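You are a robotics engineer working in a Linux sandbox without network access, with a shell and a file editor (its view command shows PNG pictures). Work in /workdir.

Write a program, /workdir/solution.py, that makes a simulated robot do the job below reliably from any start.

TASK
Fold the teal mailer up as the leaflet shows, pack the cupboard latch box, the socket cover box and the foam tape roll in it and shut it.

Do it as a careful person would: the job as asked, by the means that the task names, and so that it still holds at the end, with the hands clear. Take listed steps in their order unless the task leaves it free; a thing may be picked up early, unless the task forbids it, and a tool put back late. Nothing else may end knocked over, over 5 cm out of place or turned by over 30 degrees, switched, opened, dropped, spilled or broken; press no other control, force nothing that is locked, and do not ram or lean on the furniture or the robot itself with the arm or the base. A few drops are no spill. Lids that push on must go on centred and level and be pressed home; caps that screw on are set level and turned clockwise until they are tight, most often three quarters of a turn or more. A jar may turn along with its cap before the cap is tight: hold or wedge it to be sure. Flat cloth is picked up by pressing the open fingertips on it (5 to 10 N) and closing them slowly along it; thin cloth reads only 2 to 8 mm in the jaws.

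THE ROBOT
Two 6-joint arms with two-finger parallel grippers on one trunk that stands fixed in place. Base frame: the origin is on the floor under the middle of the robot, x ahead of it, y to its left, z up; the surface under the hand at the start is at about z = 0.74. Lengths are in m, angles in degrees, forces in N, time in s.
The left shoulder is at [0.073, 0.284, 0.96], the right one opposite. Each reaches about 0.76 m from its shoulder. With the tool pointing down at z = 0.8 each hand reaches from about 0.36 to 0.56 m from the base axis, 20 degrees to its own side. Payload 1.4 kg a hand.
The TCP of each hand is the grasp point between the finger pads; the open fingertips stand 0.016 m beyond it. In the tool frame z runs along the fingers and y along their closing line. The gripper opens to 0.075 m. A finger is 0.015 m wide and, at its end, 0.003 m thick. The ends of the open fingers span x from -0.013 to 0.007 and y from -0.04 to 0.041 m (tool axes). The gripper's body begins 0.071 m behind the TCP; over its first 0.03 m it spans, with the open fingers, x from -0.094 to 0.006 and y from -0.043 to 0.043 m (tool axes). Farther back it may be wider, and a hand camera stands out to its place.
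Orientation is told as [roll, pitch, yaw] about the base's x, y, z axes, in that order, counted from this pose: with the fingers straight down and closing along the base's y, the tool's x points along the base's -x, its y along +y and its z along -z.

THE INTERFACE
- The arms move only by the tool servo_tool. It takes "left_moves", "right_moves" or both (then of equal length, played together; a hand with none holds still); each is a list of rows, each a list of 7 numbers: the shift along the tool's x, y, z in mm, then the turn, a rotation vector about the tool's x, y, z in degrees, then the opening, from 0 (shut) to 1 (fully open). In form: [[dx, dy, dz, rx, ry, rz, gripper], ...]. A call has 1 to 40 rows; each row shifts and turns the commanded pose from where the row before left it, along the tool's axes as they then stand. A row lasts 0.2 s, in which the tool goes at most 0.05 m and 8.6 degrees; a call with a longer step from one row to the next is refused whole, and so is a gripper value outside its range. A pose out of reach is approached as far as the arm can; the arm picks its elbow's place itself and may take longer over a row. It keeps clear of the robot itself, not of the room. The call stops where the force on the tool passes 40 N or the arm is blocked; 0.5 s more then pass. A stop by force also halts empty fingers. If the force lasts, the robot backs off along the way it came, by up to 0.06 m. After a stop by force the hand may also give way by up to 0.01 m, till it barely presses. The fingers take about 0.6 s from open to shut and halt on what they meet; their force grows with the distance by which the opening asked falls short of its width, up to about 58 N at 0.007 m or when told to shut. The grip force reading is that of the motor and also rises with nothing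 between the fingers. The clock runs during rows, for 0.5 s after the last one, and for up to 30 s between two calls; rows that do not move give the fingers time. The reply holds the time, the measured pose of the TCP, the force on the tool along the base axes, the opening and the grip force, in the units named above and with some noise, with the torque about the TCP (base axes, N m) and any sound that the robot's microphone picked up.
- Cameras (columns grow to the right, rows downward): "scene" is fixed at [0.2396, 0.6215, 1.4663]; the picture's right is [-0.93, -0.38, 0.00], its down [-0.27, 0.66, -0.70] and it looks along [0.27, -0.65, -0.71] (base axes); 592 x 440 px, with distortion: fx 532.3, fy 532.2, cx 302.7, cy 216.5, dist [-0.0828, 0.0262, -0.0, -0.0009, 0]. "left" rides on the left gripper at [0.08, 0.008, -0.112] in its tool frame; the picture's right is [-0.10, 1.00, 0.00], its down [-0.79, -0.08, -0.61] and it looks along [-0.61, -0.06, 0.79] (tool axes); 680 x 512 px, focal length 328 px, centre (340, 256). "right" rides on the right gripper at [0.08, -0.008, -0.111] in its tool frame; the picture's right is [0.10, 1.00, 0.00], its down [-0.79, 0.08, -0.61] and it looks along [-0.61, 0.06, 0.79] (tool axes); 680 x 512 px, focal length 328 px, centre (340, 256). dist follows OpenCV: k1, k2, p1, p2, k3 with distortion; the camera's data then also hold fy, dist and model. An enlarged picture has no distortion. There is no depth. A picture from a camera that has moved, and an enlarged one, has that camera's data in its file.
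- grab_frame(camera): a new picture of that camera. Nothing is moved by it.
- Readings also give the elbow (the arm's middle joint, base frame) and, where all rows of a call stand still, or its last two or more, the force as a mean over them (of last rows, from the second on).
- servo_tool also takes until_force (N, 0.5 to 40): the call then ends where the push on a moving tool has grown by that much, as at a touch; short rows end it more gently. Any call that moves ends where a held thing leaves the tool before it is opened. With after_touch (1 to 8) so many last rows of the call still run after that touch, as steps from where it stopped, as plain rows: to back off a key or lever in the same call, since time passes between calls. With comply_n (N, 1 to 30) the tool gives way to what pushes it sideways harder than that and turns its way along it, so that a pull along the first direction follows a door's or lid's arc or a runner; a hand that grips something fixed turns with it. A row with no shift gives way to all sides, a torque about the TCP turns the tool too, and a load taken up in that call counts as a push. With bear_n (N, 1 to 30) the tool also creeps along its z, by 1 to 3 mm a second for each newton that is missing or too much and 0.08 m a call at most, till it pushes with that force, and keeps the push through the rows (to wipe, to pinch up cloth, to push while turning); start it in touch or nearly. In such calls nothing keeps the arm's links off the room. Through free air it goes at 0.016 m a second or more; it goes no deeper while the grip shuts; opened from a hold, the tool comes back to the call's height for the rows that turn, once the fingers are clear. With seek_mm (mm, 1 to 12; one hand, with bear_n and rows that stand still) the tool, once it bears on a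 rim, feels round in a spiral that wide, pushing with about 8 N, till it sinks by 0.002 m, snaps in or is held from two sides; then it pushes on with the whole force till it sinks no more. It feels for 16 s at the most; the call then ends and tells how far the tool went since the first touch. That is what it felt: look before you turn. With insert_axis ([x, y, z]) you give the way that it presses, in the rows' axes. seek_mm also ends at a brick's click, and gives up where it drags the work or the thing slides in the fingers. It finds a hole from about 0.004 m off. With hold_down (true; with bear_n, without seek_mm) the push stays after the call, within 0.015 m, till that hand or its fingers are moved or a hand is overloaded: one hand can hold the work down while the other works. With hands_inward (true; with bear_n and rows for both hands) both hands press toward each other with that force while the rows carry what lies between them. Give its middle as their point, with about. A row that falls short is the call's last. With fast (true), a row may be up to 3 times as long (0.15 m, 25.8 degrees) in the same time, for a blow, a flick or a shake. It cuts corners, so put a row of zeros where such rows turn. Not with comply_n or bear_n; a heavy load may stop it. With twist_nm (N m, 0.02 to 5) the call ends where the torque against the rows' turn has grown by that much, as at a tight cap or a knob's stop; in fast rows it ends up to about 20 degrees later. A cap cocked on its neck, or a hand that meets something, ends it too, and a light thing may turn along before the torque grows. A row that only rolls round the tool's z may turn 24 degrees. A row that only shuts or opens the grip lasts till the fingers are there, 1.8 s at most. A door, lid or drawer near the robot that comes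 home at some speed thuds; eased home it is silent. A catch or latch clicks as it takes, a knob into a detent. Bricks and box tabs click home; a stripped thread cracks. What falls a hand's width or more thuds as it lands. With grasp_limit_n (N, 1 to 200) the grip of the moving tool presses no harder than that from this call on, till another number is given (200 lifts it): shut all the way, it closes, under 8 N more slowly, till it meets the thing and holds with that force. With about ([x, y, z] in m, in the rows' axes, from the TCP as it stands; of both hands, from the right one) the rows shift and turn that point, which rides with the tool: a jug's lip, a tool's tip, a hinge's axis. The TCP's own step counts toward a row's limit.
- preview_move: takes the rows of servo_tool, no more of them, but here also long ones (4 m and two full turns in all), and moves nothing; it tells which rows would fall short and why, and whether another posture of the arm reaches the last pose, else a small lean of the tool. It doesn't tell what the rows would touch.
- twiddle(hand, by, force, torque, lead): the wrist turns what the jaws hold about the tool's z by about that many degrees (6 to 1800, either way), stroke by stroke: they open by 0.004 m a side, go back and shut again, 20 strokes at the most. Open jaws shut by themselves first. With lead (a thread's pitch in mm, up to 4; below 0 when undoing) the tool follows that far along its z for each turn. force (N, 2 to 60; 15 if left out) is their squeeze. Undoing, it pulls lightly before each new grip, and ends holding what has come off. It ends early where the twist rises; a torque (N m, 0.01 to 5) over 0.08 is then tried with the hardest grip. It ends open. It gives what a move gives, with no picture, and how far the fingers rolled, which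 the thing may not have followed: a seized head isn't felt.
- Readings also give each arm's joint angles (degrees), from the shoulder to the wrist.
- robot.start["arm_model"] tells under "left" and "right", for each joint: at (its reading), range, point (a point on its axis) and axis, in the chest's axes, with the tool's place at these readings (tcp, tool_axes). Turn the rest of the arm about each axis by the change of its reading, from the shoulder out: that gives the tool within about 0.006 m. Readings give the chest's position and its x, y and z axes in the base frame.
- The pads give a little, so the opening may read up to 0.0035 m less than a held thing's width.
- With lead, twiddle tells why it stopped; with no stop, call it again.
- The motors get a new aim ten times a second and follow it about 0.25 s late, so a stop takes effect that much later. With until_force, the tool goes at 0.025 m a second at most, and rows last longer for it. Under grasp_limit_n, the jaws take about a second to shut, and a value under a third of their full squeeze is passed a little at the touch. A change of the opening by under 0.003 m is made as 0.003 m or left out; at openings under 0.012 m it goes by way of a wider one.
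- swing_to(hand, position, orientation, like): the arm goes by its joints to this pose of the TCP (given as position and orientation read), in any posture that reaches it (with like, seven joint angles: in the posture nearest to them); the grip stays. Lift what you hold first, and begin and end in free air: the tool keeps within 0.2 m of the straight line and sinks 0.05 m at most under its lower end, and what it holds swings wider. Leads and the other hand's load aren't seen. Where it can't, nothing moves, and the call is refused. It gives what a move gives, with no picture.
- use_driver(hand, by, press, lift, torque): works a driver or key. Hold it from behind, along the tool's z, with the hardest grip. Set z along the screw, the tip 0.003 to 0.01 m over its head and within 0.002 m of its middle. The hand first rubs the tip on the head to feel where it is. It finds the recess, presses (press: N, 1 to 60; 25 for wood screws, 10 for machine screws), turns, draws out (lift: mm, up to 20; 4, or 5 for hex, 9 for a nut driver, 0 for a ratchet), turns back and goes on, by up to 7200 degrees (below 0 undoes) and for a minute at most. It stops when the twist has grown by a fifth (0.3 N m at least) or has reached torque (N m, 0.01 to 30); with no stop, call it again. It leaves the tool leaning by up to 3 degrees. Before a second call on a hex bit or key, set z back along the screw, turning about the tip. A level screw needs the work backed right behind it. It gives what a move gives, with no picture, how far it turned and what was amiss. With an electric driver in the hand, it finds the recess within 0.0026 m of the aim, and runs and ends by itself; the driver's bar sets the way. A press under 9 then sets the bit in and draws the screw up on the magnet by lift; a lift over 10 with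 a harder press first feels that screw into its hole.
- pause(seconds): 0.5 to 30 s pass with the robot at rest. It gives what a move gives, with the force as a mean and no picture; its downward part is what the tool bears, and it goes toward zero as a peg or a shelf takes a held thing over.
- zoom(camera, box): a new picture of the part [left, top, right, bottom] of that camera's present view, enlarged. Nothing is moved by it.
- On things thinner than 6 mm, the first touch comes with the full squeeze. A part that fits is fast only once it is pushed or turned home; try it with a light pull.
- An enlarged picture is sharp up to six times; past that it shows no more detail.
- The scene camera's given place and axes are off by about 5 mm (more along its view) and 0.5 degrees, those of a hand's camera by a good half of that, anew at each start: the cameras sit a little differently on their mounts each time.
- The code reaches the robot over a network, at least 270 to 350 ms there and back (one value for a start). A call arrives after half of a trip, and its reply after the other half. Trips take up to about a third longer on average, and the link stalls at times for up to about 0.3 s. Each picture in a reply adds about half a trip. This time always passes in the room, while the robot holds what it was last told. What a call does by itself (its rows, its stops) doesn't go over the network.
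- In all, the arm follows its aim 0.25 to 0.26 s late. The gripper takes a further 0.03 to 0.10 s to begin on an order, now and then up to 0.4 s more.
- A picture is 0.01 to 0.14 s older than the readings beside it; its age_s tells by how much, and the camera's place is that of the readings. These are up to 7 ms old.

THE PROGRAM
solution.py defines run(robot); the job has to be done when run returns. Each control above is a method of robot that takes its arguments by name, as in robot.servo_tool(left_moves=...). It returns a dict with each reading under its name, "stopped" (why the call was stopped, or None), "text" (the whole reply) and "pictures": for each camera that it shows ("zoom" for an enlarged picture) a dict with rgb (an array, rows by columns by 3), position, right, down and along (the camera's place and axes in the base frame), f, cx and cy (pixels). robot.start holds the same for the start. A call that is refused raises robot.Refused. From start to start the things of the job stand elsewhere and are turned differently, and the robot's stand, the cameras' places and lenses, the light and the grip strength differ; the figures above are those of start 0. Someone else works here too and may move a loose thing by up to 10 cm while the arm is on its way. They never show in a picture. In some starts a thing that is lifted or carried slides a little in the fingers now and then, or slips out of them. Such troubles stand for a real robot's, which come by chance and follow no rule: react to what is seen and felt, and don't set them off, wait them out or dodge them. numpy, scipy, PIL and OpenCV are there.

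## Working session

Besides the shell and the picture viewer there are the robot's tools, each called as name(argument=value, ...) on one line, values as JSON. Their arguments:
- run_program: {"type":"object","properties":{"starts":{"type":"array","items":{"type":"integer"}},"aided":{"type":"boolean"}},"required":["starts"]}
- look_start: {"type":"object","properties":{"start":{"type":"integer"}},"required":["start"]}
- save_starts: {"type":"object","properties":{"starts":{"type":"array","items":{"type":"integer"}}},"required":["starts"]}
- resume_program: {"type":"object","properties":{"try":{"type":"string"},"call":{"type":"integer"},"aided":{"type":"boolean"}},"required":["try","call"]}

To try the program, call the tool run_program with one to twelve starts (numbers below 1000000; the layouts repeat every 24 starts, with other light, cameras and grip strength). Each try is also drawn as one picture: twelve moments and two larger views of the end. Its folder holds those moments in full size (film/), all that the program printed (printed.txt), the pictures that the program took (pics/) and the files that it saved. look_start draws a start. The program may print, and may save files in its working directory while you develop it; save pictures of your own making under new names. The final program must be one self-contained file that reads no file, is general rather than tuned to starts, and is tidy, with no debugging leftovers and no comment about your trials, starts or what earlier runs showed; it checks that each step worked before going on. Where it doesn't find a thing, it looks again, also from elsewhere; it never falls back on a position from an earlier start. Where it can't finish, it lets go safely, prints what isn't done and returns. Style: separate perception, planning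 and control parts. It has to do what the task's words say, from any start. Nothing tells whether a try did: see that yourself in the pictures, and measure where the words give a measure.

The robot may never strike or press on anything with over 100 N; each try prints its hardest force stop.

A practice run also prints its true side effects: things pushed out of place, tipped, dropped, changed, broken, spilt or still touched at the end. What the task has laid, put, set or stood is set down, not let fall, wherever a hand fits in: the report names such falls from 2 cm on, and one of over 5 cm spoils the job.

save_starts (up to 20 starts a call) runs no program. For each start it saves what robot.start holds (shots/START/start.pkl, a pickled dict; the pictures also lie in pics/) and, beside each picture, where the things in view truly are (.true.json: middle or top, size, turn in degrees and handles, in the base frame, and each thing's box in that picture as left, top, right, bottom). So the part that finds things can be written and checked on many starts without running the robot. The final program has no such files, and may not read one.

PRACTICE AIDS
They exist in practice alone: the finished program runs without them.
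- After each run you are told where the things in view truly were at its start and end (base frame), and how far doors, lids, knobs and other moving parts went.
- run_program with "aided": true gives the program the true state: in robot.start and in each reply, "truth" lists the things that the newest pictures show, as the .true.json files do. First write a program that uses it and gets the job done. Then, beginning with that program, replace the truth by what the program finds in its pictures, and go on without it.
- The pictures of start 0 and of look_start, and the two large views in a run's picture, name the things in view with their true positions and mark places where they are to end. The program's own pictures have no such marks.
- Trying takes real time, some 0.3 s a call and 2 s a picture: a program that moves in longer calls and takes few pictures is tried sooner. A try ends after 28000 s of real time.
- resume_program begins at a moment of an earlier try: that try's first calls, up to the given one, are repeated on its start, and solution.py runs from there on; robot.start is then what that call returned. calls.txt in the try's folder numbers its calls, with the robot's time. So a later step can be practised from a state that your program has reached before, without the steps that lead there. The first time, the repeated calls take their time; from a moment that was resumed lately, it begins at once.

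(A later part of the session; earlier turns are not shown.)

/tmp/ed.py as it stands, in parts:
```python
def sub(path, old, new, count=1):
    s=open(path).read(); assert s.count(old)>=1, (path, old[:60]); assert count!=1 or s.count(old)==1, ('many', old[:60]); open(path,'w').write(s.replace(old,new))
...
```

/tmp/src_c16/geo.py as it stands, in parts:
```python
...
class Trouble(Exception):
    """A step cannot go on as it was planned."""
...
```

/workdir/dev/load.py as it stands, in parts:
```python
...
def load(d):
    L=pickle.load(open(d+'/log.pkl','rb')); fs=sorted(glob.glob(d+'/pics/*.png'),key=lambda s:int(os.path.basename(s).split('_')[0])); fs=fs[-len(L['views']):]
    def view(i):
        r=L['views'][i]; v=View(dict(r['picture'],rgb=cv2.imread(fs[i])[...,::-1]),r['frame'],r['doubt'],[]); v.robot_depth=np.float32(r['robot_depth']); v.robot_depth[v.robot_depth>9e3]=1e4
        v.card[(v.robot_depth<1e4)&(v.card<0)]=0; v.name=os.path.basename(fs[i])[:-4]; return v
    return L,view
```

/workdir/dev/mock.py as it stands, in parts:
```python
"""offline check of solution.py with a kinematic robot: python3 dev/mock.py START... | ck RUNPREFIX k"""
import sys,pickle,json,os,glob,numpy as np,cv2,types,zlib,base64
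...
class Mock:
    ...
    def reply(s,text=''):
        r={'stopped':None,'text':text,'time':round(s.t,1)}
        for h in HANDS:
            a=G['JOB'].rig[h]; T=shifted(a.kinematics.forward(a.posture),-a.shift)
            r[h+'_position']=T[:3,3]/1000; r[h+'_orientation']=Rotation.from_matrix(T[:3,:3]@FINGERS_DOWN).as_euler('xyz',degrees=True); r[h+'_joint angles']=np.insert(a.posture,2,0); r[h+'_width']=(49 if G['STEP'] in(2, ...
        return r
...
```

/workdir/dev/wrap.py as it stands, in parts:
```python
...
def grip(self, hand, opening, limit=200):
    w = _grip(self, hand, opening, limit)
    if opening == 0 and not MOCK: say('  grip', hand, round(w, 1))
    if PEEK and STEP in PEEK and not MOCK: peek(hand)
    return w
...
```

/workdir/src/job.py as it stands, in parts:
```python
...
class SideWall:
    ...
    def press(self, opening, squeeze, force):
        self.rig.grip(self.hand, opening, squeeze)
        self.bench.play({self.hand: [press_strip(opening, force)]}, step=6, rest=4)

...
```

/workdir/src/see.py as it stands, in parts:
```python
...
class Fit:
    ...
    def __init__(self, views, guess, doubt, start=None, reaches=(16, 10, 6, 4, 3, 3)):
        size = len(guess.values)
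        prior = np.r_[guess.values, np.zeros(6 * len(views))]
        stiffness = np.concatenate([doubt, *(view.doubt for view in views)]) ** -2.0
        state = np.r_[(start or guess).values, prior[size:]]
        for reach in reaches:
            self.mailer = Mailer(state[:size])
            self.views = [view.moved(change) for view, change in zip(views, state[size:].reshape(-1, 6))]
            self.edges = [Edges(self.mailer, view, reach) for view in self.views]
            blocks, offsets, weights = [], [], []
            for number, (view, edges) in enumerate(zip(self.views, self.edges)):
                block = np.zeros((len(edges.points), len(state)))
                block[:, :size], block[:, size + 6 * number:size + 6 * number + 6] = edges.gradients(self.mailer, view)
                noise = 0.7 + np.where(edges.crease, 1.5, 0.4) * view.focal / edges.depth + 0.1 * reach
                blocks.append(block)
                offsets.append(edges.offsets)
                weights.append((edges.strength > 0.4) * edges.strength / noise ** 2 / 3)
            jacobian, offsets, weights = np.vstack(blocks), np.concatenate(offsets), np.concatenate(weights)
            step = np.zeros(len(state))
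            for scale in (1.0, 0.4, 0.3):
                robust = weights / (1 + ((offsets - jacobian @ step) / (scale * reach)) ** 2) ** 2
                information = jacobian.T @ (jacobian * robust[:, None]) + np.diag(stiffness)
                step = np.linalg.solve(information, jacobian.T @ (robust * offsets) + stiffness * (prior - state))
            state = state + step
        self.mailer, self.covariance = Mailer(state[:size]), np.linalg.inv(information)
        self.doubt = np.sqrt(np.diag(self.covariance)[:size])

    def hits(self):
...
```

```bash
cd /workdir; sed -n 500,662p src/job.py; sed -n 809,960p src/job.py; cat dev/load.py; cat dev/c.py
```

```text
        return self.room.mailer

    @property
    def lid_hand(self):
        """The hand on the lid's side while the mailer lies sideways."""
        return "left" if wrap(self.mailer["yaw"]) > 0 else "right"

    def lay_sideways(self):
        """With the lid to one side, each hand has room behind one of the long walls."""
        bench, planner = self.bench, DragPlanner(self.rig.arms, self.room.table, self.room.items)

        def arrived():
            return off_sideways(self.mailer["x"] + 1j * self.mailer["y"], self.mailer["yaw"], self.room.table) < 1

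        def drag(_):
            for hand, path, expected in planner.next_drags(self.mailer.place):
                with suppress(OutOfReach):
                    bench.clear(other(hand))
                    self.rig.travel(hand, path[0], 0)
                    self.rig.move({hand: path[1:]}, step=13)
                    self.room.mailer = self.mailer.at(expected)
                    return bench.look(hand)
            raise Trouble("no part of the blank is within reach")

        bench.clear()
        bench.look("left", least=3)
        bench.ensure("turn the blank", arrived, drag, tries=20)

    def edge_height(self, name, point):
        return on_panel(self.mailer, name, (*point, 0))[0][2]

    def raise_front(self):
        bench, holder = self.bench, self.lid_hand
        hand = other(holder)

        def advance(attempt):
            bench.hold(holder, "from the lid's side")
            if self.mailer["front"] < 4:
                way_in, lift, way_out = lift_front(-30 - 8 * (attempt % 3))
                bench.approach(hand, way_in[0])
                bench.play({hand: way_in}, step=20)
                bench.expect({"front": (0, 9, 35)})
                bench.play({hand: lift, holder: [stay(0, 0, -24)] * 3 + [stay(-9, 0, -24)]}, step=6)
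                bench.play({hand: way_out, holder: [stay(0, 0, -18)]}, step=12)
            else:
                hook, (fold, way_out) = hook_front(), fold_front()
                bench.go(hand, hook[0])
                bench.expect({"front": (0, 77, 100)})
                bench.play({hand: hook}, step=10)
                bench.play({hand: fold}, step=12)
                self.rig.wait(6)
                bench.play({hand: way_out}, step=18)
            bench.look(hand)

        bench.ensure("raise the front wall", lambda: self.mailer["front"] > 58, advance, tries=8)

    def work_place(self, y, yaw):
        """As far out as the hands like it, if the table's edge and the leaflet allow."""
        table, reaches = self.room.table, np.arange(WORK_X, 369, -5)
        free = [x for x in reaches if table.leaflet_distance(np.array([x, y, TABLE_Z])) > STRIP_END + 25]
        return on_table(max(table.front + 68, free[0] if free else reaches[-1]), y, yaw)

    def raise_back(self):
        bench, hand = self.bench, self.lid_hand
        bench.carry(self.work_place(-30 * SIDES[hand], 93 * SIDES[hand]), 30, 7)

        def advance(attempt):
            bench.hold(other(hand), "from the front")
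            if self.edge_height("flap", (LID_END, 0)) < 11:
                way_in, lift, way_out = lift_lid(-10 + 12 * (attempt % 3))
                bench.approach(hand, way_in[0])
                bench.play({hand: way_in}, step=20)
                bench.expect({"back": (0, 4, 25), "lid": (0, 2, 25)})
                bench.play({hand: lift}, step=8, rest=3)
                bench.play({hand: way_out}, step=18)
            else:
                if self.mailer["back"] < 30:
                    swing, way_out = swing_lid()
                    bench.go(hand, swing[0])
                    bench.expect({"back": (0, 45, 90), "lid": (-5, 9, 70), "flap": (-5, 0, 25)})
                    bench.play({hand: swing}, step=16, rest=10)
                    bench.play({hand: way_out}, step=20)
                fold, way_out = fold_back()
                bench.go(hand, fold[0])
                bench.expect({"back": (0, 58, 90)})
                bench.play({hand: fold}, step=12)
                self.rig.wait(6)
                bench.play({hand: way_out}, step=14)
            bench.look(hand)

        bench.ensure("raise the back wall", lambda: self.mailer["back"] > 48, advance, tries=8)

    def set_wall(self, wall, hand, yaw):
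        """Bend a wall far enough over that it springs back to nearly upright."""
        bench, hands = self.bench, (hand, other(hand))
        way_in, both, alone, way_out = (dict(zip(hands, part)) for part in overfold(yaw, 161))

        def bend(_):
            bench.carry(self.work_place(-30 * SIDES[self.lid_hand], 93 * SIDES[self.lid_hand]), 50, 12)
            for each in hands:
                if gap(self.rig[each].aim, bench.placed(each, way_in[each][0]).tool)[0] > 30:
                    bench.go(each, way_in[each][0]._replace(tool=backed(way_in[each][0].tool, 50)))
            bench.play(way_in, step=20)
            bench.expect({"back": (50, 84, 100), "front": (50, 84 if wall == "front" else 78, 100)})
            bench.creased.update(f"{side} {wall} ear" for side in SIDES)
            bench.play(both, step=10)
            bench.play(alone, step=8)
            self.rig.wait(8)
            bench.play(way_out, step=12)
            self.overfolded.add(wall)
            bench.look(hand, least=3)

        def upright():
            return wall in self.overfolded and self.mailer[wall] > 79

        bench.ensure(f"set the {wall} wall upright", upright, bend, tries=4)

    def set_walls(self):
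        self.set_wall("back", self.lid_hand, BACK)
        self.set_wall("front", other(self.lid_hand), FRONT)
        for hand in HANDS:
            self.rig.move({hand: [backed(self.rig[hand].aim, 50)]})

    def face_robot(self):
        self.bench.carry(self.work_place(0, 0), 20, 10)
        self.bench.carry(on_table(WORK_X, 0, 0), 10, 3)

    def fold_ears(self, hands=HANDS[::-1]):
        """An ear that stands out ever so little catches the side wall, so each has to stay a little too far in."""
        bench = self.bench
        for hand, wall in product(hands, ("front", "back")):
            name = f"{hand} {wall} ear"

            def fold(attempt):
                top = (151 if wall == "front" else 159) + 4 * attempt
                bench.centre()
                bench.hold(other(hand), "inside")
                bench.approach(hand, fold_ear(self.mailer, wall, top)[0][0])
                way_in, sweep, way_out = fold_ear(self.mailer, wall, top)
                bench.play({hand: way_in}, step=25)
                bench.expect({name: (-25, 97, 125), wall: (50, self.mailer[wall] - 5, 95)})
                bench.play({hand: sweep}, step=10)
                self.rig.wait(8)
                bench.play({hand: way_out})
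                bench.look(hand)

            bench.ensure(f"fold the {name} in", lambda: self.mailer[name] > 93, fold)

    def straighten_walls(self, hand):
        """The ears of a wall that leans outward stand too high for the side wall's top to close over them."""
        bench = self.bench
        for wall, least in product(("back", "front"), (82, 78, 75)):
            if self.mailer[wall] < least:
                bench.hold(other(hand), "inside", 22)
                way_in, nudge, way_out = straighten(self.mailer, wall)
                bench.go(hand, way_in[0])
                bench.play({hand: way_in[1:]}, step=25)
                bench.expect({wall: (50, 84, 100)})
                bench.play({hand: nudge}, step=8, rest=12)
                bench.play({hand: way_out})
                bench.look(hand)


class Closer:
    """The leaflet's last two steps."""

    def __init__(self, bench):
        self.bench, self.rig, self.room = bench, bench.rig, bench.room

    @property
    def mailer(self):
        return self.room.mailer

    def fold_flap(self):
        bench = self.bench

        def fold(attempt):
            top = 108 + 6 * attempt
            bench.centre()
            bench.pinch("right", "lid", lid_pinch, 60, 95)
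            bench.approach("left", moved_by(behind_flap(self.mailer, 0, 20), (0, 0, 40)))
            bench.play({"left": [moved_by(behind_flap(self.mailer, 0, off), (0, 0, 0)) for off in (20, 0)]})
            bench.expect({"flap": (0, 58, 100)})
            bench.press("left", [behind_flap(self.mailer, angle) for angle in np.linspace(15, top, 10)], 3.5, 9)
            way_out = [moved_by(behind_flap(self.mailer, angle), (0, 0, 0)) for angle in (top - 15, top - 35, 40)]
            bench.play({"left": way_out + [moved_by(way_out[-1], (0, 90, 20))]})
            bench.look("left")

        bench.ensure("fold the tuck flap", lambda: self.mailer["flap"] > 48, fold)

    def fold_wings(self):
        bench = self.bench
        for hand in HANDS:
            name = f"{hand} wing"

            def fold(attempt):
                bench.centre()
                if hand == "left":
                    bench.pinch("right", "lid", lid_pinch, 60, 95)
                else:
                    bench.pinch("left", "flap", flap_pinch, 40, 60, down=6)
                bench.approach(hand, fold_wing(self.mailer, 168)[0][0])
                way_in, sweep, way_out = fold_wing(self.mailer, 168 + 3 * attempt)
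                bench.play({hand: way_in})
                bench.expect({name: (0, 99, 130)})
                bench.play({hand: sweep}, step=8)
                self.rig.wait(7)
                bench.play({hand: way_out}, step=12)
                bench.look(hand)

            bench.ensure(f"fold the {name}", lambda: self.mailer[name] > 91, fold)

    def press_lid(self, hand, radius, angles):
        bench = self.bench
        bench.expect({"lid": (30, 88, 95), "flap": (40, 90, 110), **{f"{side} wing": (40, 92, 110) for side in SIDES}})
        bench.press(hand, [on_lid(self.mailer, angle, radius) for angle in angles], 3, 12, slack=3)
        self.rig.wait(10)
        tool = self.rig[hand].aim
        self.rig.move({hand: [tool, shifted(tool, (0, 0, 15)), shifted(tool, (0, 0, 70))]}, step=8)

    def tuck(self, hand):
        """The jaws keep the flap bent sharply inward while they bring the lid down, so it passes the front wall."""
        bench = self.bench
        astride = astride_lid(self.mailer, self.mailer["lid"], self.mailer["flap"], 0, 60)
        bench.approach(hand, moved_by(astride, (0, 0, 20)))
        mailer, lid, flap = self.mailer, self.mailer["lid"], self.mailer["flap"]
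        bench.expect({"lid": (0, 50, 95), "flap": (30, 65, 110)})
        bench.play({hand: [astride_lid(mailer, lid, angle, force, 55)
                           for angle, force in zip(np.linspace(flap, 114, 6), np.linspace(0, 5.5, 6))]}, step=6, rest=2)
        angles = (12, 20, 28, 34, 40, 45, 50, 54, 58, 62)
        path = [astride_lid(mailer, angle, 114, 5.5) for angle in angles if angle > lid]
        bench.play({hand: path}, step=5, rest=1)
        rear_finger = apply(inverse(lid_frame(mailer, 62)) @ path[-1].tool, (0, path[-1].opening / 2, TIP))
        self.press_lid(hand, rear_finger[2] - WALL - CARD / 2, (64, 68, 73, 78, 84, 90))

    def is_tucked(self):
        """Whether the flap's edge and both wings are inside the walls."""
        edge = on_panel(self.mailer, "flap", (LID_END, 0, 0))[0]
        return edge[0] > -HALF_X - 8 and edge[2] < WALL and all(self.mailer[f"{side} wing"] > 78 for side in SIDES)

    def shut(self):
        bench, hand = self.bench, "right"

        def advance(_):
            if self.mailer["lid"] < 32:
                self.fold_flap()
                self.fold_wings()
            bench.centre()
            bench.hold("left", "on the side wall")
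            if self.mailer["lid"] < 32:
                self.tuck(hand)
            elif self.is_tucked():
                bench.approach(hand, moved_by(on_lid(self.mailer, self.mailer["lid"], 85), (0, 0, 30)))
                self.press_lid(hand, 85, np.linspace(self.mailer["lid"], 90, 4))
            else:
                bench.lean_lid_back(hand, -12, 18)
            bench.look(hand, least=3)

        bench.ensure("shut the lid", lambda: self.mailer["lid"] > 84 and self.is_tucked(), advance, tries=7)
        bench.clear()


class Job:
    def __init__(self, robot):
        self.rig = Rig(robot, Room())
        self.survey, self.bench = Survey(self.rig), Bench(self.rig)
        self.handler = Handler(self.bench, self.survey)
        self.folder, self.closer = Folder(self.bench), Closer(self.bench)

    def steps(self):
        survey, handler, folder, closer = self.survey, self.handler, self.folder, self.closer
        return [("find the mailer", survey.calibrate),
                ("find the things", survey.map_table),
                ("set the things aside", handler.clear_table),
                ("lay the blank sideways", folder.lay_sideways),
                ("raise the front wall", folder.raise_front),
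                ("raise the back wall", folder.raise_back),
                ("set both walls upright", folder.set_walls),
                ("turn the mailer to the front", folder.face_robot),
                ("fold the four ears in", folder.fold_ears),
                ("roll the left side wall", SideWall(folder, "left").make),
                ("roll the right side wall", SideWall(folder, "right").make),
                ("pack the things", handler.pack),
                ("fold the tuck flap", closer.fold_flap),
                ("fold the lid's wings", closer.fold_wings),
                ("shut the lid", closer.shut)]

    def attempt(self, step):
        """A step that has given up gets one more chance from a fresh look."""
        try:
            step()
        except Trouble:
            self.bench.back_off()
            if self.rig.room.table:
                self.bench.recover()
            step()

    def carry_out(self):
        steps = self.steps()
        for index, (_, step) in enumerate(steps):
            try:
                self.attempt(step)
            except Trouble as trouble:
                self.bench.back_off()
                print(f"Stopped: {trouble}. Not done: {'; '.join(what for what, _ in steps[index:])}.")
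                return
        print("The mailer is folded, packed and shut.")


def run(robot):
    Job(robot).carry_out()
import pickle,glob,sys,os,time
exec(''.join(open(f'/workdir/src/{n}.py').read() for n in ('geo','model','see','plan','moves','push','ctl') if os.path.exists(f'/workdir/src/{n}.py')))
np.set_printoptions(linewidth=200,suppress=True,precision=1)
def load(d):
    L=pickle.load(open(d+'/log.pkl','rb')); fs=sorted(glob.glob(d+'/pics/*.png'),key=lambda s:int(os.path.basename(s).split('_')[0])); fs=fs[-len(L['views']):]
    def view(i):
        r=L['views'][i]; v=View(dict(r['picture'],rgb=cv2.imread(fs[i])[...,::-1]),r['frame'],r['doubt'],[]); v.robot_depth=np.float32(r['robot_depth']); v.robot_depth[v.robot_depth>9e3]=1e4
        v.card[(v.robot_depth<1e4)&(v.card<0)]=0; v.name=os.path.basename(fs[i])[:-4]; return v
    return L,view
"""python3 dev/c.py RUN a b : calls with forces and command-read gaps"""
import sys; exec(open('/workdir/dev/load.py').read())
L=pickle.load(open(glob.glob(f'/workdir/runs/{sys.argv[1]}')[0]+'/log.pkl','rb'))
for n,c in L['calls'].items():
    if int(sys.argv[2])<=n<=int(sys.argv[3]):
        r=c['reply']; a=c['args']; s=f"{n} t{r['time']:.0f} "+' '.join(f"{k[0]}{len(v)}" if k.endswith('moves') else f'{k}={v}' for k,v in a.items())
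        for h in HANDS:
            m=c['arms'][h]; R=pose(Rotation.from_euler('xyz',r[h+'_orientation'],degrees=True).as_matrix()@FINGERS_DOWN,1000*np.array(r[h+'_position'])+m['shift'])
            s+=f" | {h[0]} F{np.array(r[h+'_wrist_force']).round()}={np.linalg.norm(r[h+'_wrist_force']):.0f} P{np.linalg.norm(m['push']):.0f} d{(m['command'][:3,3]-R[:3,3]).round()} {gap(m['command'],R)[1]:.0f}° w{1000*r[h+'_width']:.0f}"
        print(s.replace('.',' ').replace('   ',' ').replace('  ',' '),*(['TEXT',r['text']] if len(sys.argv)>4 else []))
```

```bash
cd /workdir; cat > /tmp/w3.py <<'E'
import pickle,glob,numpy as np,collections
D=collections.defaultdict(list)
for d in sorted(glob.glob('/workdir/runs/0[678]*')):
    try: L=pickle.load(open(d+'/log.pkl','rb'))
    except Exception: continue
    for n,c in L.get('calls',{}).items():
        a=c['args']
        for h in('left','right'):
            m=a.get(h+'_moves')
            if m is not None and 'grasp_limit_n' in a and len(m)==1:
                try: o=m[0][6]*75
                except Exception: continue
                if abs(o-3)<.01: D[a['grasp_limit_n']].append((round(1000*c['reply'][h+'_width'],1),d[-14:],n,bool(c['reply'].get('stopped'))))
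for k,v in D.items():
    v.sort(); print(k,len(v),v[:10],np.percentile([x[0] for x in v],[10,50,90]))
E
python3 /tmp/w3.py; cat dev/wrap.py | head -80
```

```text
200 319 [(2.2, 'uns/067_start6', 812, False), (2.2, 'uns/067_start6', 816, False), (2.2, 'uns/067_start6', 1324, False), (2.2, 'uns/067_start6', 1328, False), (2.2, 'uns/067_start6', 1434, False), (2.2, 'uns/067_start6', 1438, False), (2.6, 'uns/067_start6', 1230, False), (2.6, 'uns/067_start6', 1234, False), (2.6, 'uns/067_start6', 1269, False), (2.9, 'uns/067_start6', 953, False)] [3.5 8.6 8.9]
8 70 [(1.9, 's/082_start148', 476, False), (3.9, 's/082_start144', 481, False), (4.0, 's/082_start144', 471, False), (4.0, 's/082_start144', 476, False), (8.4, 's/082_start146', 524, False), (8.6, 'ns/070_start26', 499, False), (8.6, 'ns/070_start33', 497, False), (8.6, 'ns/076_start26', 509, False), (8.6, 'ns/076_start76', 470, False), (8.6, 'ns/076_start92', 432, False)] [8.6  8.8  9.72]
16 13 [(2.2, 's/082_start148', 482, True), (8.8, 'ns/070_start25', 608, False), (8.8, 'ns/070_start25', 709, False), (9.2, 'ns/070_start25', 651, False), (9.6, 'ns/070_start25', 565, False), (9.6, 's/082_start148', 559, False), (9.9, 'ns/070_start26', 507, False), (9.9, 's/082_start152', 590, False), (10.1, 'ns/081_start15', 585, False), (10.3, 's/082_start144', 562, False)] [ 8.8  9.9 11.1]
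60 16 [(8.5, 's/082_start144', 568, False), (8.6, 'ns/070_start25', 733, False), (8.7, 'ns/070_start33', 518, False), (8.8, 'ns/070_start25', 573, False), (8.8, 'ns/070_start25', 589, False), (8.8, 'ns/070_start25', 616, False), (8.8, 'ns/070_start25', 632, False), (8.8, 'ns/070_start25', 659, False), (8.8, 'ns/070_start25', 675, False), (8.8, 'ns/070_start25', 717, False)] [8.65 8.8  9.35]
12 7 [(8.9, 's/082_start144', 577, False), (9.2, 'ns/070_start25', 628, False), (9.2, 'ns/070_start25', 671, False), (9.2, 'ns/070_start25', 729, False), (9.4, 'ns/070_start25', 585, False), (9.9, 's/082_start152', 605, False), (10.1, 's/082_start147', 544, False)] [9.08 9.2  9.98]


# ---- dev wrapper
import pickle, base64, time, traceback, zlib, io
np.set_printoptions(linewidth=200, suppress=True, precision=1)
MOCK = globals().get('MOCK', False); FALLBACK = False; LOOKS = []; VIEWS = []; LINES = []; CALLS = {}; PEEK = (); JOB = None
def say(*a, loud=False):
    line = f"{ROBOT.last['time']:.0f} " + ' '.join(map(str, a)); LINES.append(line)
    if loud or MOCK: print(line)
class Proxy:
    def __init__(self, robot, n=0): self._r = robot; self.n = n; self.start = robot.start; self.Refused = robot.Refused; self.last = robot.start; self.truth = {t['name']: t for t in robot.start.get('truth', [])}; self.fresh = {}
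    def __getattr__(self, k):
        f = getattr(self._r, k)
        def g(**a):
            r = f(**a); self.n += 1; self.last = r if 'time' in r else self.last
            if not MOCK and k in ('servo_tool', 'pause', 'swing_to'): CALLS[self.n] = dict(args=a, reply={x: y for x, y in r.items() if x not in ('pictures', 'truth')}, arms=JOB and {h: dict(command=m.command, aim=m.aim, push=m.push, posture=m.posture, shift=m.shift) for h, m in JOB.rig.arms.items()})
            if k in ('grab_frame', 'zoom', 'preview_move', 'pause') and 'heard' in r.get('text', ''): say('  HEARD in', k, self.n, [l for l in r['text'].splitlines() if 'heard' in l], loud=True)
            if k in ('grab_frame', 'zoom'):
                T = {t['name']: t for t in r.get('truth', [])}; self.truth.update(T); self.fresh.update(T)
            elif k == 'preview_move' and 'short' in r['text']: say('  preview', self.n, r['text'][:150])
            elif k in ('servo_tool', 'swing_to'):
                extra = [l for l in r.get('text', '').split('\n') if l and not l.startswith(('left_', 'right_', 'left joints', 'right joints', 'chest', 'time', 'stops so far'))]
                if extra: say('  ~', self.n, ' | '.join(extra)[:200])
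            return r
        return g
_vinit = View.__init__
def vinit(self, picture, frame, doubt, parts):
    _vinit(self, picture, frame, doubt, parts); self.id = len(VIEWS)
    VIEWS.append(dict(picture={k: v for k, v in picture.items() if k != 'rgb'}, frame=frame, doubt=doubt, robot_depth=np.float16(self.robot_depth), time=ROBOT.last['time'], n=ROBOT.n))
View.__init__ = vinit
NAMES = {'front wall': 'front', 'back wall': 'back', 'lid': 'lid', 'tuck flap': 'flap'}
def short(n): n = n.replace('teal mailer ', ''); return NAMES.get(n, n.replace(' wall top', ' top').replace(' wall', '').replace(' lid wing', ' wing'))
def abbr(n): return n if ' ' not in n else ''.join(w[0] for w in n.split()).upper()
def true_values(T):
    out = {short(n): t['now'] for n, t in T.items() if 'now' in t and n.startswith('teal')}; m = T.get('teal mailer')
    if m:
        yaw = m['yaw'] + 90; ax = [np.degrees(np.arctan2(t['axis'][1], t['axis'][0])) + d for n, d in (('left outer wall', 0), ('right outer wall', 180), ('front wall', -90), ('back wall', 90)) for t in [T.get('teal mailer ' + n)] if t]
        out.update(x=m['centre'][0] * 1000, y=m['centre'][1] * 1000, yaw=yaw + np.sum([wrap(a - yaw) for a in ax if abs(wrap(a - yaw)) < 2]) / (1 + len(ax)))
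    return out
def fmt(d, p=0): return ' '.join(f'{abbr(k)}={v:.{p}f}' for k, v in d.items())
_look = Bench.look; _Trouble = Trouble.__init__
NT = [0]
class Enough(Exception): pass
def tinit(self, *a):
    _Trouble(self, *a); soft = isinstance(self, OutOfReach) or 'left the tool' in a[0]; NT[0] += 0.3 if soft else 1
    say('TROUBLE', ROBOT.n, a[0].split(';')[0].split(' (the')[0][:90], loud=not soft or MOCK)
    if NT[0] > 6 or ROBOT.last["time"] > 1900: raise Enough()
Trouble.__init__ = tinit
_more = Bench.more_views
def more(self, hand):
    for i, v in enumerate(_more(self, hand)):
        if i == 5 and FALLBACK and ROBOT.fresh: return
        yield v
Bench.more_views = more
def look(self, hand, least=2):
    if MOCK: self.spans = {}; return SNAP(self, hand)
    ROBOT.fresh = {}; rec = dict(step=STEP, first=len(VIEWS), guess=self.mailer.values, doubt=self.doubt(), spans=dict(self.spans), least=least, hand=hand); ok = True; t0 = time.process_time()
    try: _look(self, hand, least)
    except Trouble:
        ok = False
        if not (FALLBACK and ROBOT.fresh): raise
    finally:
        T = true_values(ROBOT.fresh); rec.update(last=len(VIEWS), estimate=self.mailer.values, ok=ok, truth=T, cpu=time.process_time() - t0); LOOKS.append(rec)
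    err = {k: self.mailer[k] - v if k in 'xy' else wrap(self.mailer[k] - v) for k, v in T.items()}
    bad = {k: e for k, e in err.items() if abs(e) > {'x': 4, 'y': 4, 'yaw': 2}.get(k, 4)}
    say(f"look#{len(LOOKS)-1} n{ROBOT.n} {hand[0]}{rec['last']-rec['first']} {rec['cpu']:.1f}s", self.mailer.values[:3].round(), fmt({k: T.get(k, self.mailer[k]) for k in rec['spans']}), *(['ERR', fmt(bad)] if bad else []))
    if FALLBACK and T and (not ok or any(abs(e) > {'x': 8, 'y': 8, 'yaw': 4}.get(k, 7) for k, e in err.items())):
        say('  fallback', loud=False); self.room.mailer = self.mailer.but({k: v for k, v in T.items() if not ok or k in bad}); self.spans = {}
Bench.look = look
_sight = Handler.sight
def sight(self, item, hand, radius=150.0):
    if MOCK: return True
    ROBOT.fresh = {}; ok = _sight(self, item, hand, radius); t = ROBOT.fresh.get(item.name)
    say('sight', f'v{len(VIEWS)-1}', item.name[:6], ok, item.place[:2, 3].round(), round(heading(item.place)), *(['err', (item.place[:2, 3] - np.array(t['centre'][:2]) * 1000).round(), 0 if item.round else round((heading(item.place) - t['yaw'] + 90) % 180 - 90), 'z', t['centre'][2]] if t else []))
    return ok
Handler.sight = sight
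def peek(cam, label='', keys=None):
    ROBOT.fresh = {}; JOB.rig.view(cam, (apply(JOB.rig.room.mailer.place, (20, 0, 60)), 200)) if cam == 'scene' else JOB.rig.view(cam); T = true_values(ROBOT.fresh)
    say(f'  peek v{len(VIEWS)-1}', label, fmt({k: T[k] for k in keys if k in T}, 1) if keys else fmt({k: v for k, v in T.items() if abs(v) > 1.5}))
_grip = Rig.grip
```

```bash
cd /workdir; cat > /tmp/p1.py <<'E'
exec(open('/tmp/ed.py').read())
sub('src/see.py',"        self.doubt = np.sqrt(np.diag(self.covariance)[:size])\n","")
sub('src/job.py',"""        self.rig.grip(self.hand, opening, squeeze)
        self.bench.play""","""        if self.rig.grip(self.hand, opening, squeeze) < 6.5:
            raise Trouble(f"the {self.hand} side wall is not between the fingers")
        self.bench.play""")
sub('dev/mock.py',"else a.opening)/1000","else max(a.opening,9) if G['STEP'] in(9,10) and a.opening>0 else a.opening)/1000")
E
python3 /tmp/p1.py; grep -n "\.doubt" dev/*.py | head; python3 dev/build.py e1.py; time python3 dev/mock.py -q 1 10; nproc
```

```text
dev/t9.py:18:            if bad or not fit or ALL or sel: print(d[5:],i,'st',r['step'],'OK ' if fit else 'BAD',n,'hits',f.hits(),'doubt',f.doubt[:3],{abbr(k):round(float(f.doubt[Mailer.KEYS[k]]),1) for k in r['spans']},' '.join(f'{abbr(k)}={e:.0f}({T[k]:.0f})' for k,e in bad.items()),f'{time.time()-t0:.1f}s')
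dev/v.py:7:    print(spec,'hits',f.hits(),T.hits(),'agree',round(agreement(f.mailer,f.views)),round(agreement(T.mailer,T.views)),'doubt',f.doubt[:3],{k:(round(f.mailer[k]),round(T.mailer[k]),round(float(f.doubt[Mailer.KEYS[k]]),1)) for k in r['spans']})
dev/wrap.py:57:    ROBOT.fresh = {}; rec = dict(step=STEP, first=len(VIEWS), guess=self.mailer.values, doubt=self.doubt(), spans=dict(self.spans), least=least, hand=hand); ok = True; t0 = time.process_time()
start 1
   896.4 DONE
   
start 10
   918.0 DONE
   
2
real	0m21.843s
user	0m21.496s
sys	0m0.532s
```

```bash
cd /workdir; cat dev/build.py; cat dev/e5.py; python3 dev/build.py e5.py; (python3 dev/mock.py -q 0 1 2 3 4 5 6 7 8 9 10 11 > /tmp/ma.txt 2>&1 &) ; time python3 dev/mock.py -q 12 13 14 15 16 17 18 19 20 21 22 23 > /tmp/mb.txt 2>&1; sleep 10; cat /tmp/ma.txt /tmp/mb.txt | paste -sd' ' | sed 's/start/\nstart/g'
```

```text
"""python3 dev/build.py exp.py [RUNPREFIX:k ...]"""
import sys,glob,pickle,base64,py_compile,os,zlib
ck=''
if len(sys.argv)>2:
    cks=[]
    for spec in sys.argv[2:]:
        run,k=spec.split(':')
        for f in sorted(glob.glob(f'runs/{run}/ck_{k}.pkl') or glob.glob(f'runs/{run}*/ck_{k}.pkl')):
            c=pickle.load(open(f,'rb')); cks.append(c); print(f.split('/')[1],'call',c['n'])
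    ck=base64.b64encode(zlib.compress(pickle.dumps(cks))).decode()
src=''.join(open(f'src/{n}.py').read() for n in ('geo','model','see','plan','moves','push','ctl','job') if os.path.exists(f'src/{n}.py'))
if sys.argv[1]!='final': src+=f'CKPT={ck!r}\n'+open('dev/wrap.py').read()+open('dev/'+sys.argv[1]).read()
open('solution.py','w').write(src); py_compile.compile('solution.py',doraise=True)
def run(robot):
    steps(robot, last=3)

start 0    97.4 DONE     
start 1    101.0 DONE     
start 2    75.2 DONE     
start 3    113.1 DONE     
start 4    88.1 DONE     
start 5    100.0 DONE     
start 6    96.4 DONE     
start 7    58.8 DONE     
start 8    101.4 DONE     
start 9    114.0 DONE     
start 10    112.7 DONE     
start 11    126.8 DONE     
start 12    118.3 DONE     
start 13    101.1 DONE     
start 14    88.9 DONE     
start 15    115.8 DONE     
start 16    101.4 DONE     
start 17    98.8 DONE     
start 18    98.3 DONE     
start 19    111.0 DONE     
start 20    69.5 DONE     
start 21    113.1 DONE     
start 22    99.4 DONE     
start 23    123.3 DONE    
real	1m4.628s
user	1m1.045s
sys	0m2.424s
```

```bash
cd /workdir; python3 dev/build.py final; python3 dev/lint.py; wc solution.py; cp -r src /tmp/src_c17
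```

```text
unused run
2755 lines; {100: 246, 110: 122, 120: 0, 125: 0, 130: 0, 135: 0, 140: 0}
  2755  15065 130087 solution.py
```

run_program(starts=[154,155,156,157,158,159,160,161,162,163,164,165])

```text
start 154: the program ran to its end; ended at 1281 s after 782 calls; force stops 1, the hardest at 42 N; side effects: none; picture: runs/083_start154/film.png
truly, at the start (base frame, m): teal mailer middle [0.379, -0.05, 0.741], turned -86.0 degrees; cupboard latch box middle [0.507, 0.376, 0.749], turned -176.0 degrees; teal mailer inside top [0.382, -0.049, 0.743], turned -86.0 degrees; socket cover box middle [0.301, -0.363, 0.748], turned 26.0 degrees; foam tape roll middle [0.462, -0.394, 0.748], turned 134.0 degrees; teal mailer right front ear middle [0.298, -0.17, 0.741], turned to -0.0 degrees (shut 90.0, open 0.0); teal mailer right wall top middle [0.391, -0.219, 0.741], turned to 0.0 degrees (shut 90.0, open 0.0); teal mailer right outer wall middle [0.388, -0.179, 0.741], turned to -0.0 degrees (shut 90.0, open 0.0); teal mailer right inner wall middle [0.394, -0.258, 0.741], turned to 0.0 degrees (shut 90.0, open 0.0); teal mailer left front ear middle [0.281, 0.057, 0.741], turned to -0.0 degrees (shut 90.0, open 0.0); teal mailer left outer wall middle [0.369, 0.08, 0.741], turned to -0.0 degrees (shut 90.0, open 0.0); teal mailer right back ear middle [0.476, -0.157, 0.741], turned to 0.0 degrees (shut 90.0, open 0.0); teal mailer left wall top middle [0.366, 0.12, 0.741], turned to 0.0 degrees (shut 90.0, open 0.0); teal mailer front wall middle [0.289, -0.056, 0.741], turned to -0.0 degrees (shut 90.0, open 0.0); teal mailer left inner wall middle [0.363, 0.159, 0.741], turned to 0.0 degrees (shut 90.0, open 0.0); teal mailer back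 wall middle [0.469, -0.043, 0.741], turned to -0.0 degrees (shut 90.0, open 0.0)
truly, at the end (base frame, m): teal mailer middle [0.406, 0.004, 0.741], turned -90.0 degrees; cupboard latch box middle [0.406, 0.0, 0.752], turned 89.0 degrees; socket cover box middle [0.405, 0.005, 0.769], turned 88.0 degrees; foam tape roll middle [0.405, 0.007, 0.786], turned -136.0 degrees; teal mailer left wall top middle [0.406, 0.094, 0.814], turned to 91.7 degrees (shut 90.0, open 0.0); teal mailer right wall top middle [0.405, -0.086, 0.815], turned to 89.5 degrees (shut 90.0, open 0.0); teal mailer left front ear middle [0.376, 0.094, 0.777], turned to 90.0 degrees (shut 90.0, open 0.0); teal mailer left outer wall middle [0.406, 0.098, 0.778], turned to 89.6 degrees (shut 90.0, open 0.0); teal mailer right front ear middle [0.375, -0.086, 0.777], turned to 89.5 degrees (shut 90.0, open 0.0); teal mailer right outer wall middle [0.405, -0.089, 0.778], turned to 89.6 degrees (shut 90.0, open 0.0); teal mailer left inner wall middle [0.406, 0.091, 0.778], turned to 87.8 degrees (shut 90.0, open 0.0); teal mailer left lid wing middle [0.407, 0.084, 0.787], turned to 95.8 degrees (shut 90.0, open 0.0); teal mailer right inner wall middle [0.405, -0.082, 0.779], turned to 90.0 degrees (shut 90.0, open 0.0); teal mailer right lid wing middle [0.406, -0.074, 0.787], turned to 97.8 degrees (shut 90.0, open 0.0); teal mailer right back ear middle [0.435, -0.086, 0.776], turned to 89.5 degrees (shut 90.0, open 0.0); teal mailer lid middle [0.406, 0.004, 0.814], turned to 89.3 degrees (shut 90.0, open 0.0)
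truly, parts that move: teal mailer right front ear turns from 90 (shut) to 0 (open) degrees: -0 at the start, -26.5 to 163.2 on the way, 89.5 at the end; teal mailer right wall top turns from 90 (shut) to 0 (open) degrees: 0 at the start, -0.2 to 90.4 on the way, 89.5 at the end; teal mailer right outer wall turns from 90 (shut) to 0 (open) degrees: -0 at the start, -0.1 to 90.3 on the way, 89.6 at the end; teal mailer right inner wall turns from 90 (shut) to 0 (open) degrees: 0 at the start, -0.1 to 110.7 on the way, 90 at the end; teal mailer left front ear turns from 90 (shut) to 0 (open) degrees: -0 at the start, -26.5 to 165.7 on the way, 90 at the end; teal mailer left outer wall turns from 90 (shut) to 0 (open) degrees: -0 at the start, -0 to 90.3 on the way, 89.6 at the end; teal mailer right back ear turns from 90 (shut) to 0 (open) degrees: 0 at the start, -21.1 to 160.2 on the way, 89.5 at the end; teal mailer left wall top turns from 90 (shut) to 0 (open) degrees: 0 at the start, 0 to 92.4 on the way, 91.7 at the end
The mailer is folded, packed and shut.

start 155: the program ran to its end; ended at 1235 s after 776 calls; force stops 1, the hardest at 40 N; side effects: none; picture: runs/083_start155/film.png
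truly, at the start (base frame, m): teal mailer middle [0.332, -0.097, 0.741], turned -94.0 degrees; cupboard latch box middle [0.489, 0.179, 0.749], turned -131.0 degrees; teal mailer inside top [0.336, -0.098, 0.743], turned -94.0 degrees; socket cover box middle [0.398, -0.442, 0.748], turned 116.0 degrees; foam tape roll middle [0.598, -0.276, 0.748], turned 161.0 degrees; teal mailer left front ear middle [0.251, 0.022, 0.741], turned to -0.0 degrees (shut 90.0, open 0.0); teal mailer right wall top middle [0.321, -0.267, 0.741], turned to 0.0 degrees (shut 90.0, open 0.0); teal mailer right outer wall middle [0.323, -0.227, 0.741], turned to -0.0 degrees (shut 90.0, open 0.0); teal mailer right inner wall middle [0.318, -0.306, 0.741], turned to 0.0 degrees (shut 90.0, open 0.0); teal mailer left outer wall middle [0.341, 0.032, 0.741], turned to -0.0 degrees (shut 90.0, open 0.0); teal mailer left wall top middle [0.343, 0.072, 0.741], turned to 0.0 degrees (shut 90.0, open 0.0); teal mailer right front ear middle [0.236, -0.205, 0.741], turned to -0.0 degrees (shut 90.0, open 0.0); teal mailer front wall middle [0.242, -0.091, 0.741], turned to -0.0 degrees (shut 90.0, open 0.0); teal mailer left inner wall middle [0.346, 0.111, 0.741], turned to 0.0 degrees (shut 90.0, open 0.0); teal mailer right back ear middle [0.413, -0.217, 0.741], turned to 0.0 degrees (shut 90.0, open 0.0); teal mailer left back ear middle [0.429, 0.01, 0.741], turned to 0.0 degrees (shut 90.0, open 0.0)
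truly, at the end (base frame, m): teal mailer middle [0.401, -0.001, 0.741], turned -90.0 degrees; cupboard latch box middle [0.404, -0.008, 0.752], turned 89.0 degrees; socket cover box middle [0.404, -0.002, 0.769], turned -89.0 degrees; foam tape roll middle [0.403, -0.001, 0.786], turned 70.0 degrees; teal mailer right wall top middle [0.401, -0.092, 0.814], turned to 92.9 degrees (shut 90.0, open 0.0); teal mailer left wall top middle [0.402, 0.089, 0.815], turned to 89.8 degrees (shut 90.0, open 0.0); teal mailer right outer wall middle [0.401, -0.095, 0.778], turned to 89.6 degrees (shut 90.0, open 0.0); teal mailer left front ear middle [0.372, 0.089, 0.777], turned to 90.0 degrees (shut 90.0, open 0.0); teal mailer left outer wall middle [0.402, 0.092, 0.778], turned to 89.7 degrees (shut 90.0, open 0.0); teal mailer right inner wall middle [0.401, -0.088, 0.778], turned to 86.5 degrees (shut 90.0, open 0.0); teal mailer right lid wing middle [0.402, -0.079, 0.788], turned to 99.0 degrees (shut 90.0, open 0.0); teal mailer left lid wing middle [0.403, 0.076, 0.788], turned to 99.1 degrees (shut 90.0, open 0.0); teal mailer right back ear middle [0.43, -0.092, 0.776], turned to 89.5 degrees (shut 90.0, open 0.0); teal mailer lid middle [0.402, -0.001, 0.814], turned to 89.4 degrees (shut 90.0, open 0.0); teal mailer tuck flap middle [0.35, -0.001, 0.781], turned to 90.3 degrees (shut 90.0, open 0.0); teal mailer front wall middle [0.347, -0.001, 0.778], turned to 89.5 degrees (shut 90.0, open 0.0)
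truly, parts that move: teal mailer left front ear turns from 90 (shut) to 0 (open) degrees: -0 at the start, -27.8 to 164.6 on the way, 90 at the end; teal mailer right wall top turns from 90 (shut) to 0 (open) degrees: 0 at the start, -0.2 to 94.1 on the way, 92.9 at the end; teal mailer right outer wall turns from 90 (shut) to 0 (open) degrees: -0 at the start, -0 to 90.3 on the way, 89.6 at the end; teal mailer right inner wall turns from 90 (shut) to 0 (open) degrees: 0 at the start, -0.2 to 103.7 on the way, 86.5 at the end; teal mailer left outer wall turns from 90 (shut) to 0 (open) degrees: -0 at the start, -0 to 90.4 on the way, 89.7 at the end; teal mailer left wall top turns from 90 (shut) to 0 (open) degrees: 0 at the start, -0.1 to 90.9 on the way, 89.8 at the end; teal mailer right front ear turns from 90 (shut) to 0 (open) degrees: -0 at the start, -27.8 to 163.3 on the way, 89.5 at the end; teal mailer front wall turns from 90 (shut) to 0 (open) degrees: -0 at the start, -0 to 148.6 on the way, 89.5 at the end
The mailer is folded, packed and shut.

start 156: the program ran to its end; ended at 1177 s after 774 calls; force stops 1, the hardest at 40 N; side effects: none; picture: runs/083_start156/film.png
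truly, at the start (base frame, m): teal mailer middle [0.43, -0.122, 0.741], turned -81.0 degrees; cupboard latch box middle [0.514, 0.366, 0.749], turned -165.0 degrees; teal mailer inside top [0.434, -0.121, 0.743], turned -81.0 degrees; socket cover box middle [0.459, -0.463, 0.748], turned 156.0 degrees; foam tape roll middle [0.6, -0.406, 0.748], turned 82.0 degrees; teal mailer right front ear middle [0.36, -0.248, 0.741], turned to -0.0 degrees (shut 90.0, open 0.0); teal mailer left front ear middle [0.323, -0.023, 0.741], turned to -0.0 degrees (shut 90.0, open 0.0); teal mailer front wall middle [0.341, -0.136, 0.741], turned to -0.0 degrees (shut 90.0, open 0.0); teal mailer left wall top middle [0.402, 0.046, 0.741], turned to 0.0 degrees (shut 90.0, open 0.0); teal mailer left outer wall middle [0.409, 0.007, 0.741], turned to -0.0 degrees (shut 90.0, open 0.0); teal mailer right outer wall middle [0.451, -0.25, 0.741], turned to -0.0 degrees (shut 90.0, open 0.0); teal mailer left inner wall middle [0.396, 0.085, 0.741], turned to 0.0 degrees (shut 90.0, open 0.0); teal mailer right wall top middle [0.457, -0.289, 0.741], turned to 0.0 degrees (shut 90.0, open 0.0); teal mailer right inner wall middle [0.464, -0.328, 0.741], turned to 0.0 degrees (shut 90.0, open 0.0); teal mailer right back ear middle [0.536, -0.22, 0.741], turned to 0.0 degrees (shut 90.0, open 0.0); teal mailer left back ear middle [0.499, 0.005, 0.741], turned to 0.0 degrees (shut 90.0, open 0.0)
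truly, at the end (base frame, m): teal mailer middle [0.403, 0.003, 0.741], turned -88.0 degrees; socket cover box middle [0.403, 0.003, 0.769], turned -87.0 degrees; foam tape roll middle [0.405, 0.0, 0.786], turned 171.0 degrees; teal mailer left wall top middle [0.4, 0.093, 0.814], turned to 92.9 degrees (shut 90.0, open 0.0); teal mailer right wall top middle [0.406, -0.087, 0.815], turned to 90.0 degrees (shut 90.0, open 0.0); teal mailer left outer wall middle [0.4, 0.096, 0.778], turned to 89.7 degrees (shut 90.0, open 0.0); teal mailer left front ear middle [0.369, 0.091, 0.777], turned to 90.0 degrees (shut 90.0, open 0.0); teal mailer right front ear middle [0.376, -0.088, 0.777], turned to 89.6 degrees (shut 90.0, open 0.0); teal mailer right outer wall middle [0.406, -0.091, 0.778], turned to 89.6 degrees (shut 90.0, open 0.0); teal mailer left lid wing middle [0.402, 0.081, 0.785], turned to 97.4 degrees (shut 90.0, open 0.0); teal mailer right inner wall middle [0.406, -0.084, 0.779], turned to 89.4 degrees (shut 90.0, open 0.0); teal mailer right lid wing middle [0.408, -0.075, 0.786], turned to 98.2 degrees (shut 90.0, open 0.0); teal mailer right back ear middle [0.435, -0.086, 0.776], turned to 89.5 degrees (shut 90.0, open 0.0); teal mailer lid middle [0.403, 0.003, 0.812], turned to 91.5 degrees (shut 90.0, open 0.0); teal mailer front wall middle [0.349, 0.001, 0.778], turned to 89.4 degrees (shut 90.0, open 0.0); teal mailer tuck flap middle [0.352, 0.001, 0.777], turned to 88.2 degrees (shut 90.0, open 0.0)
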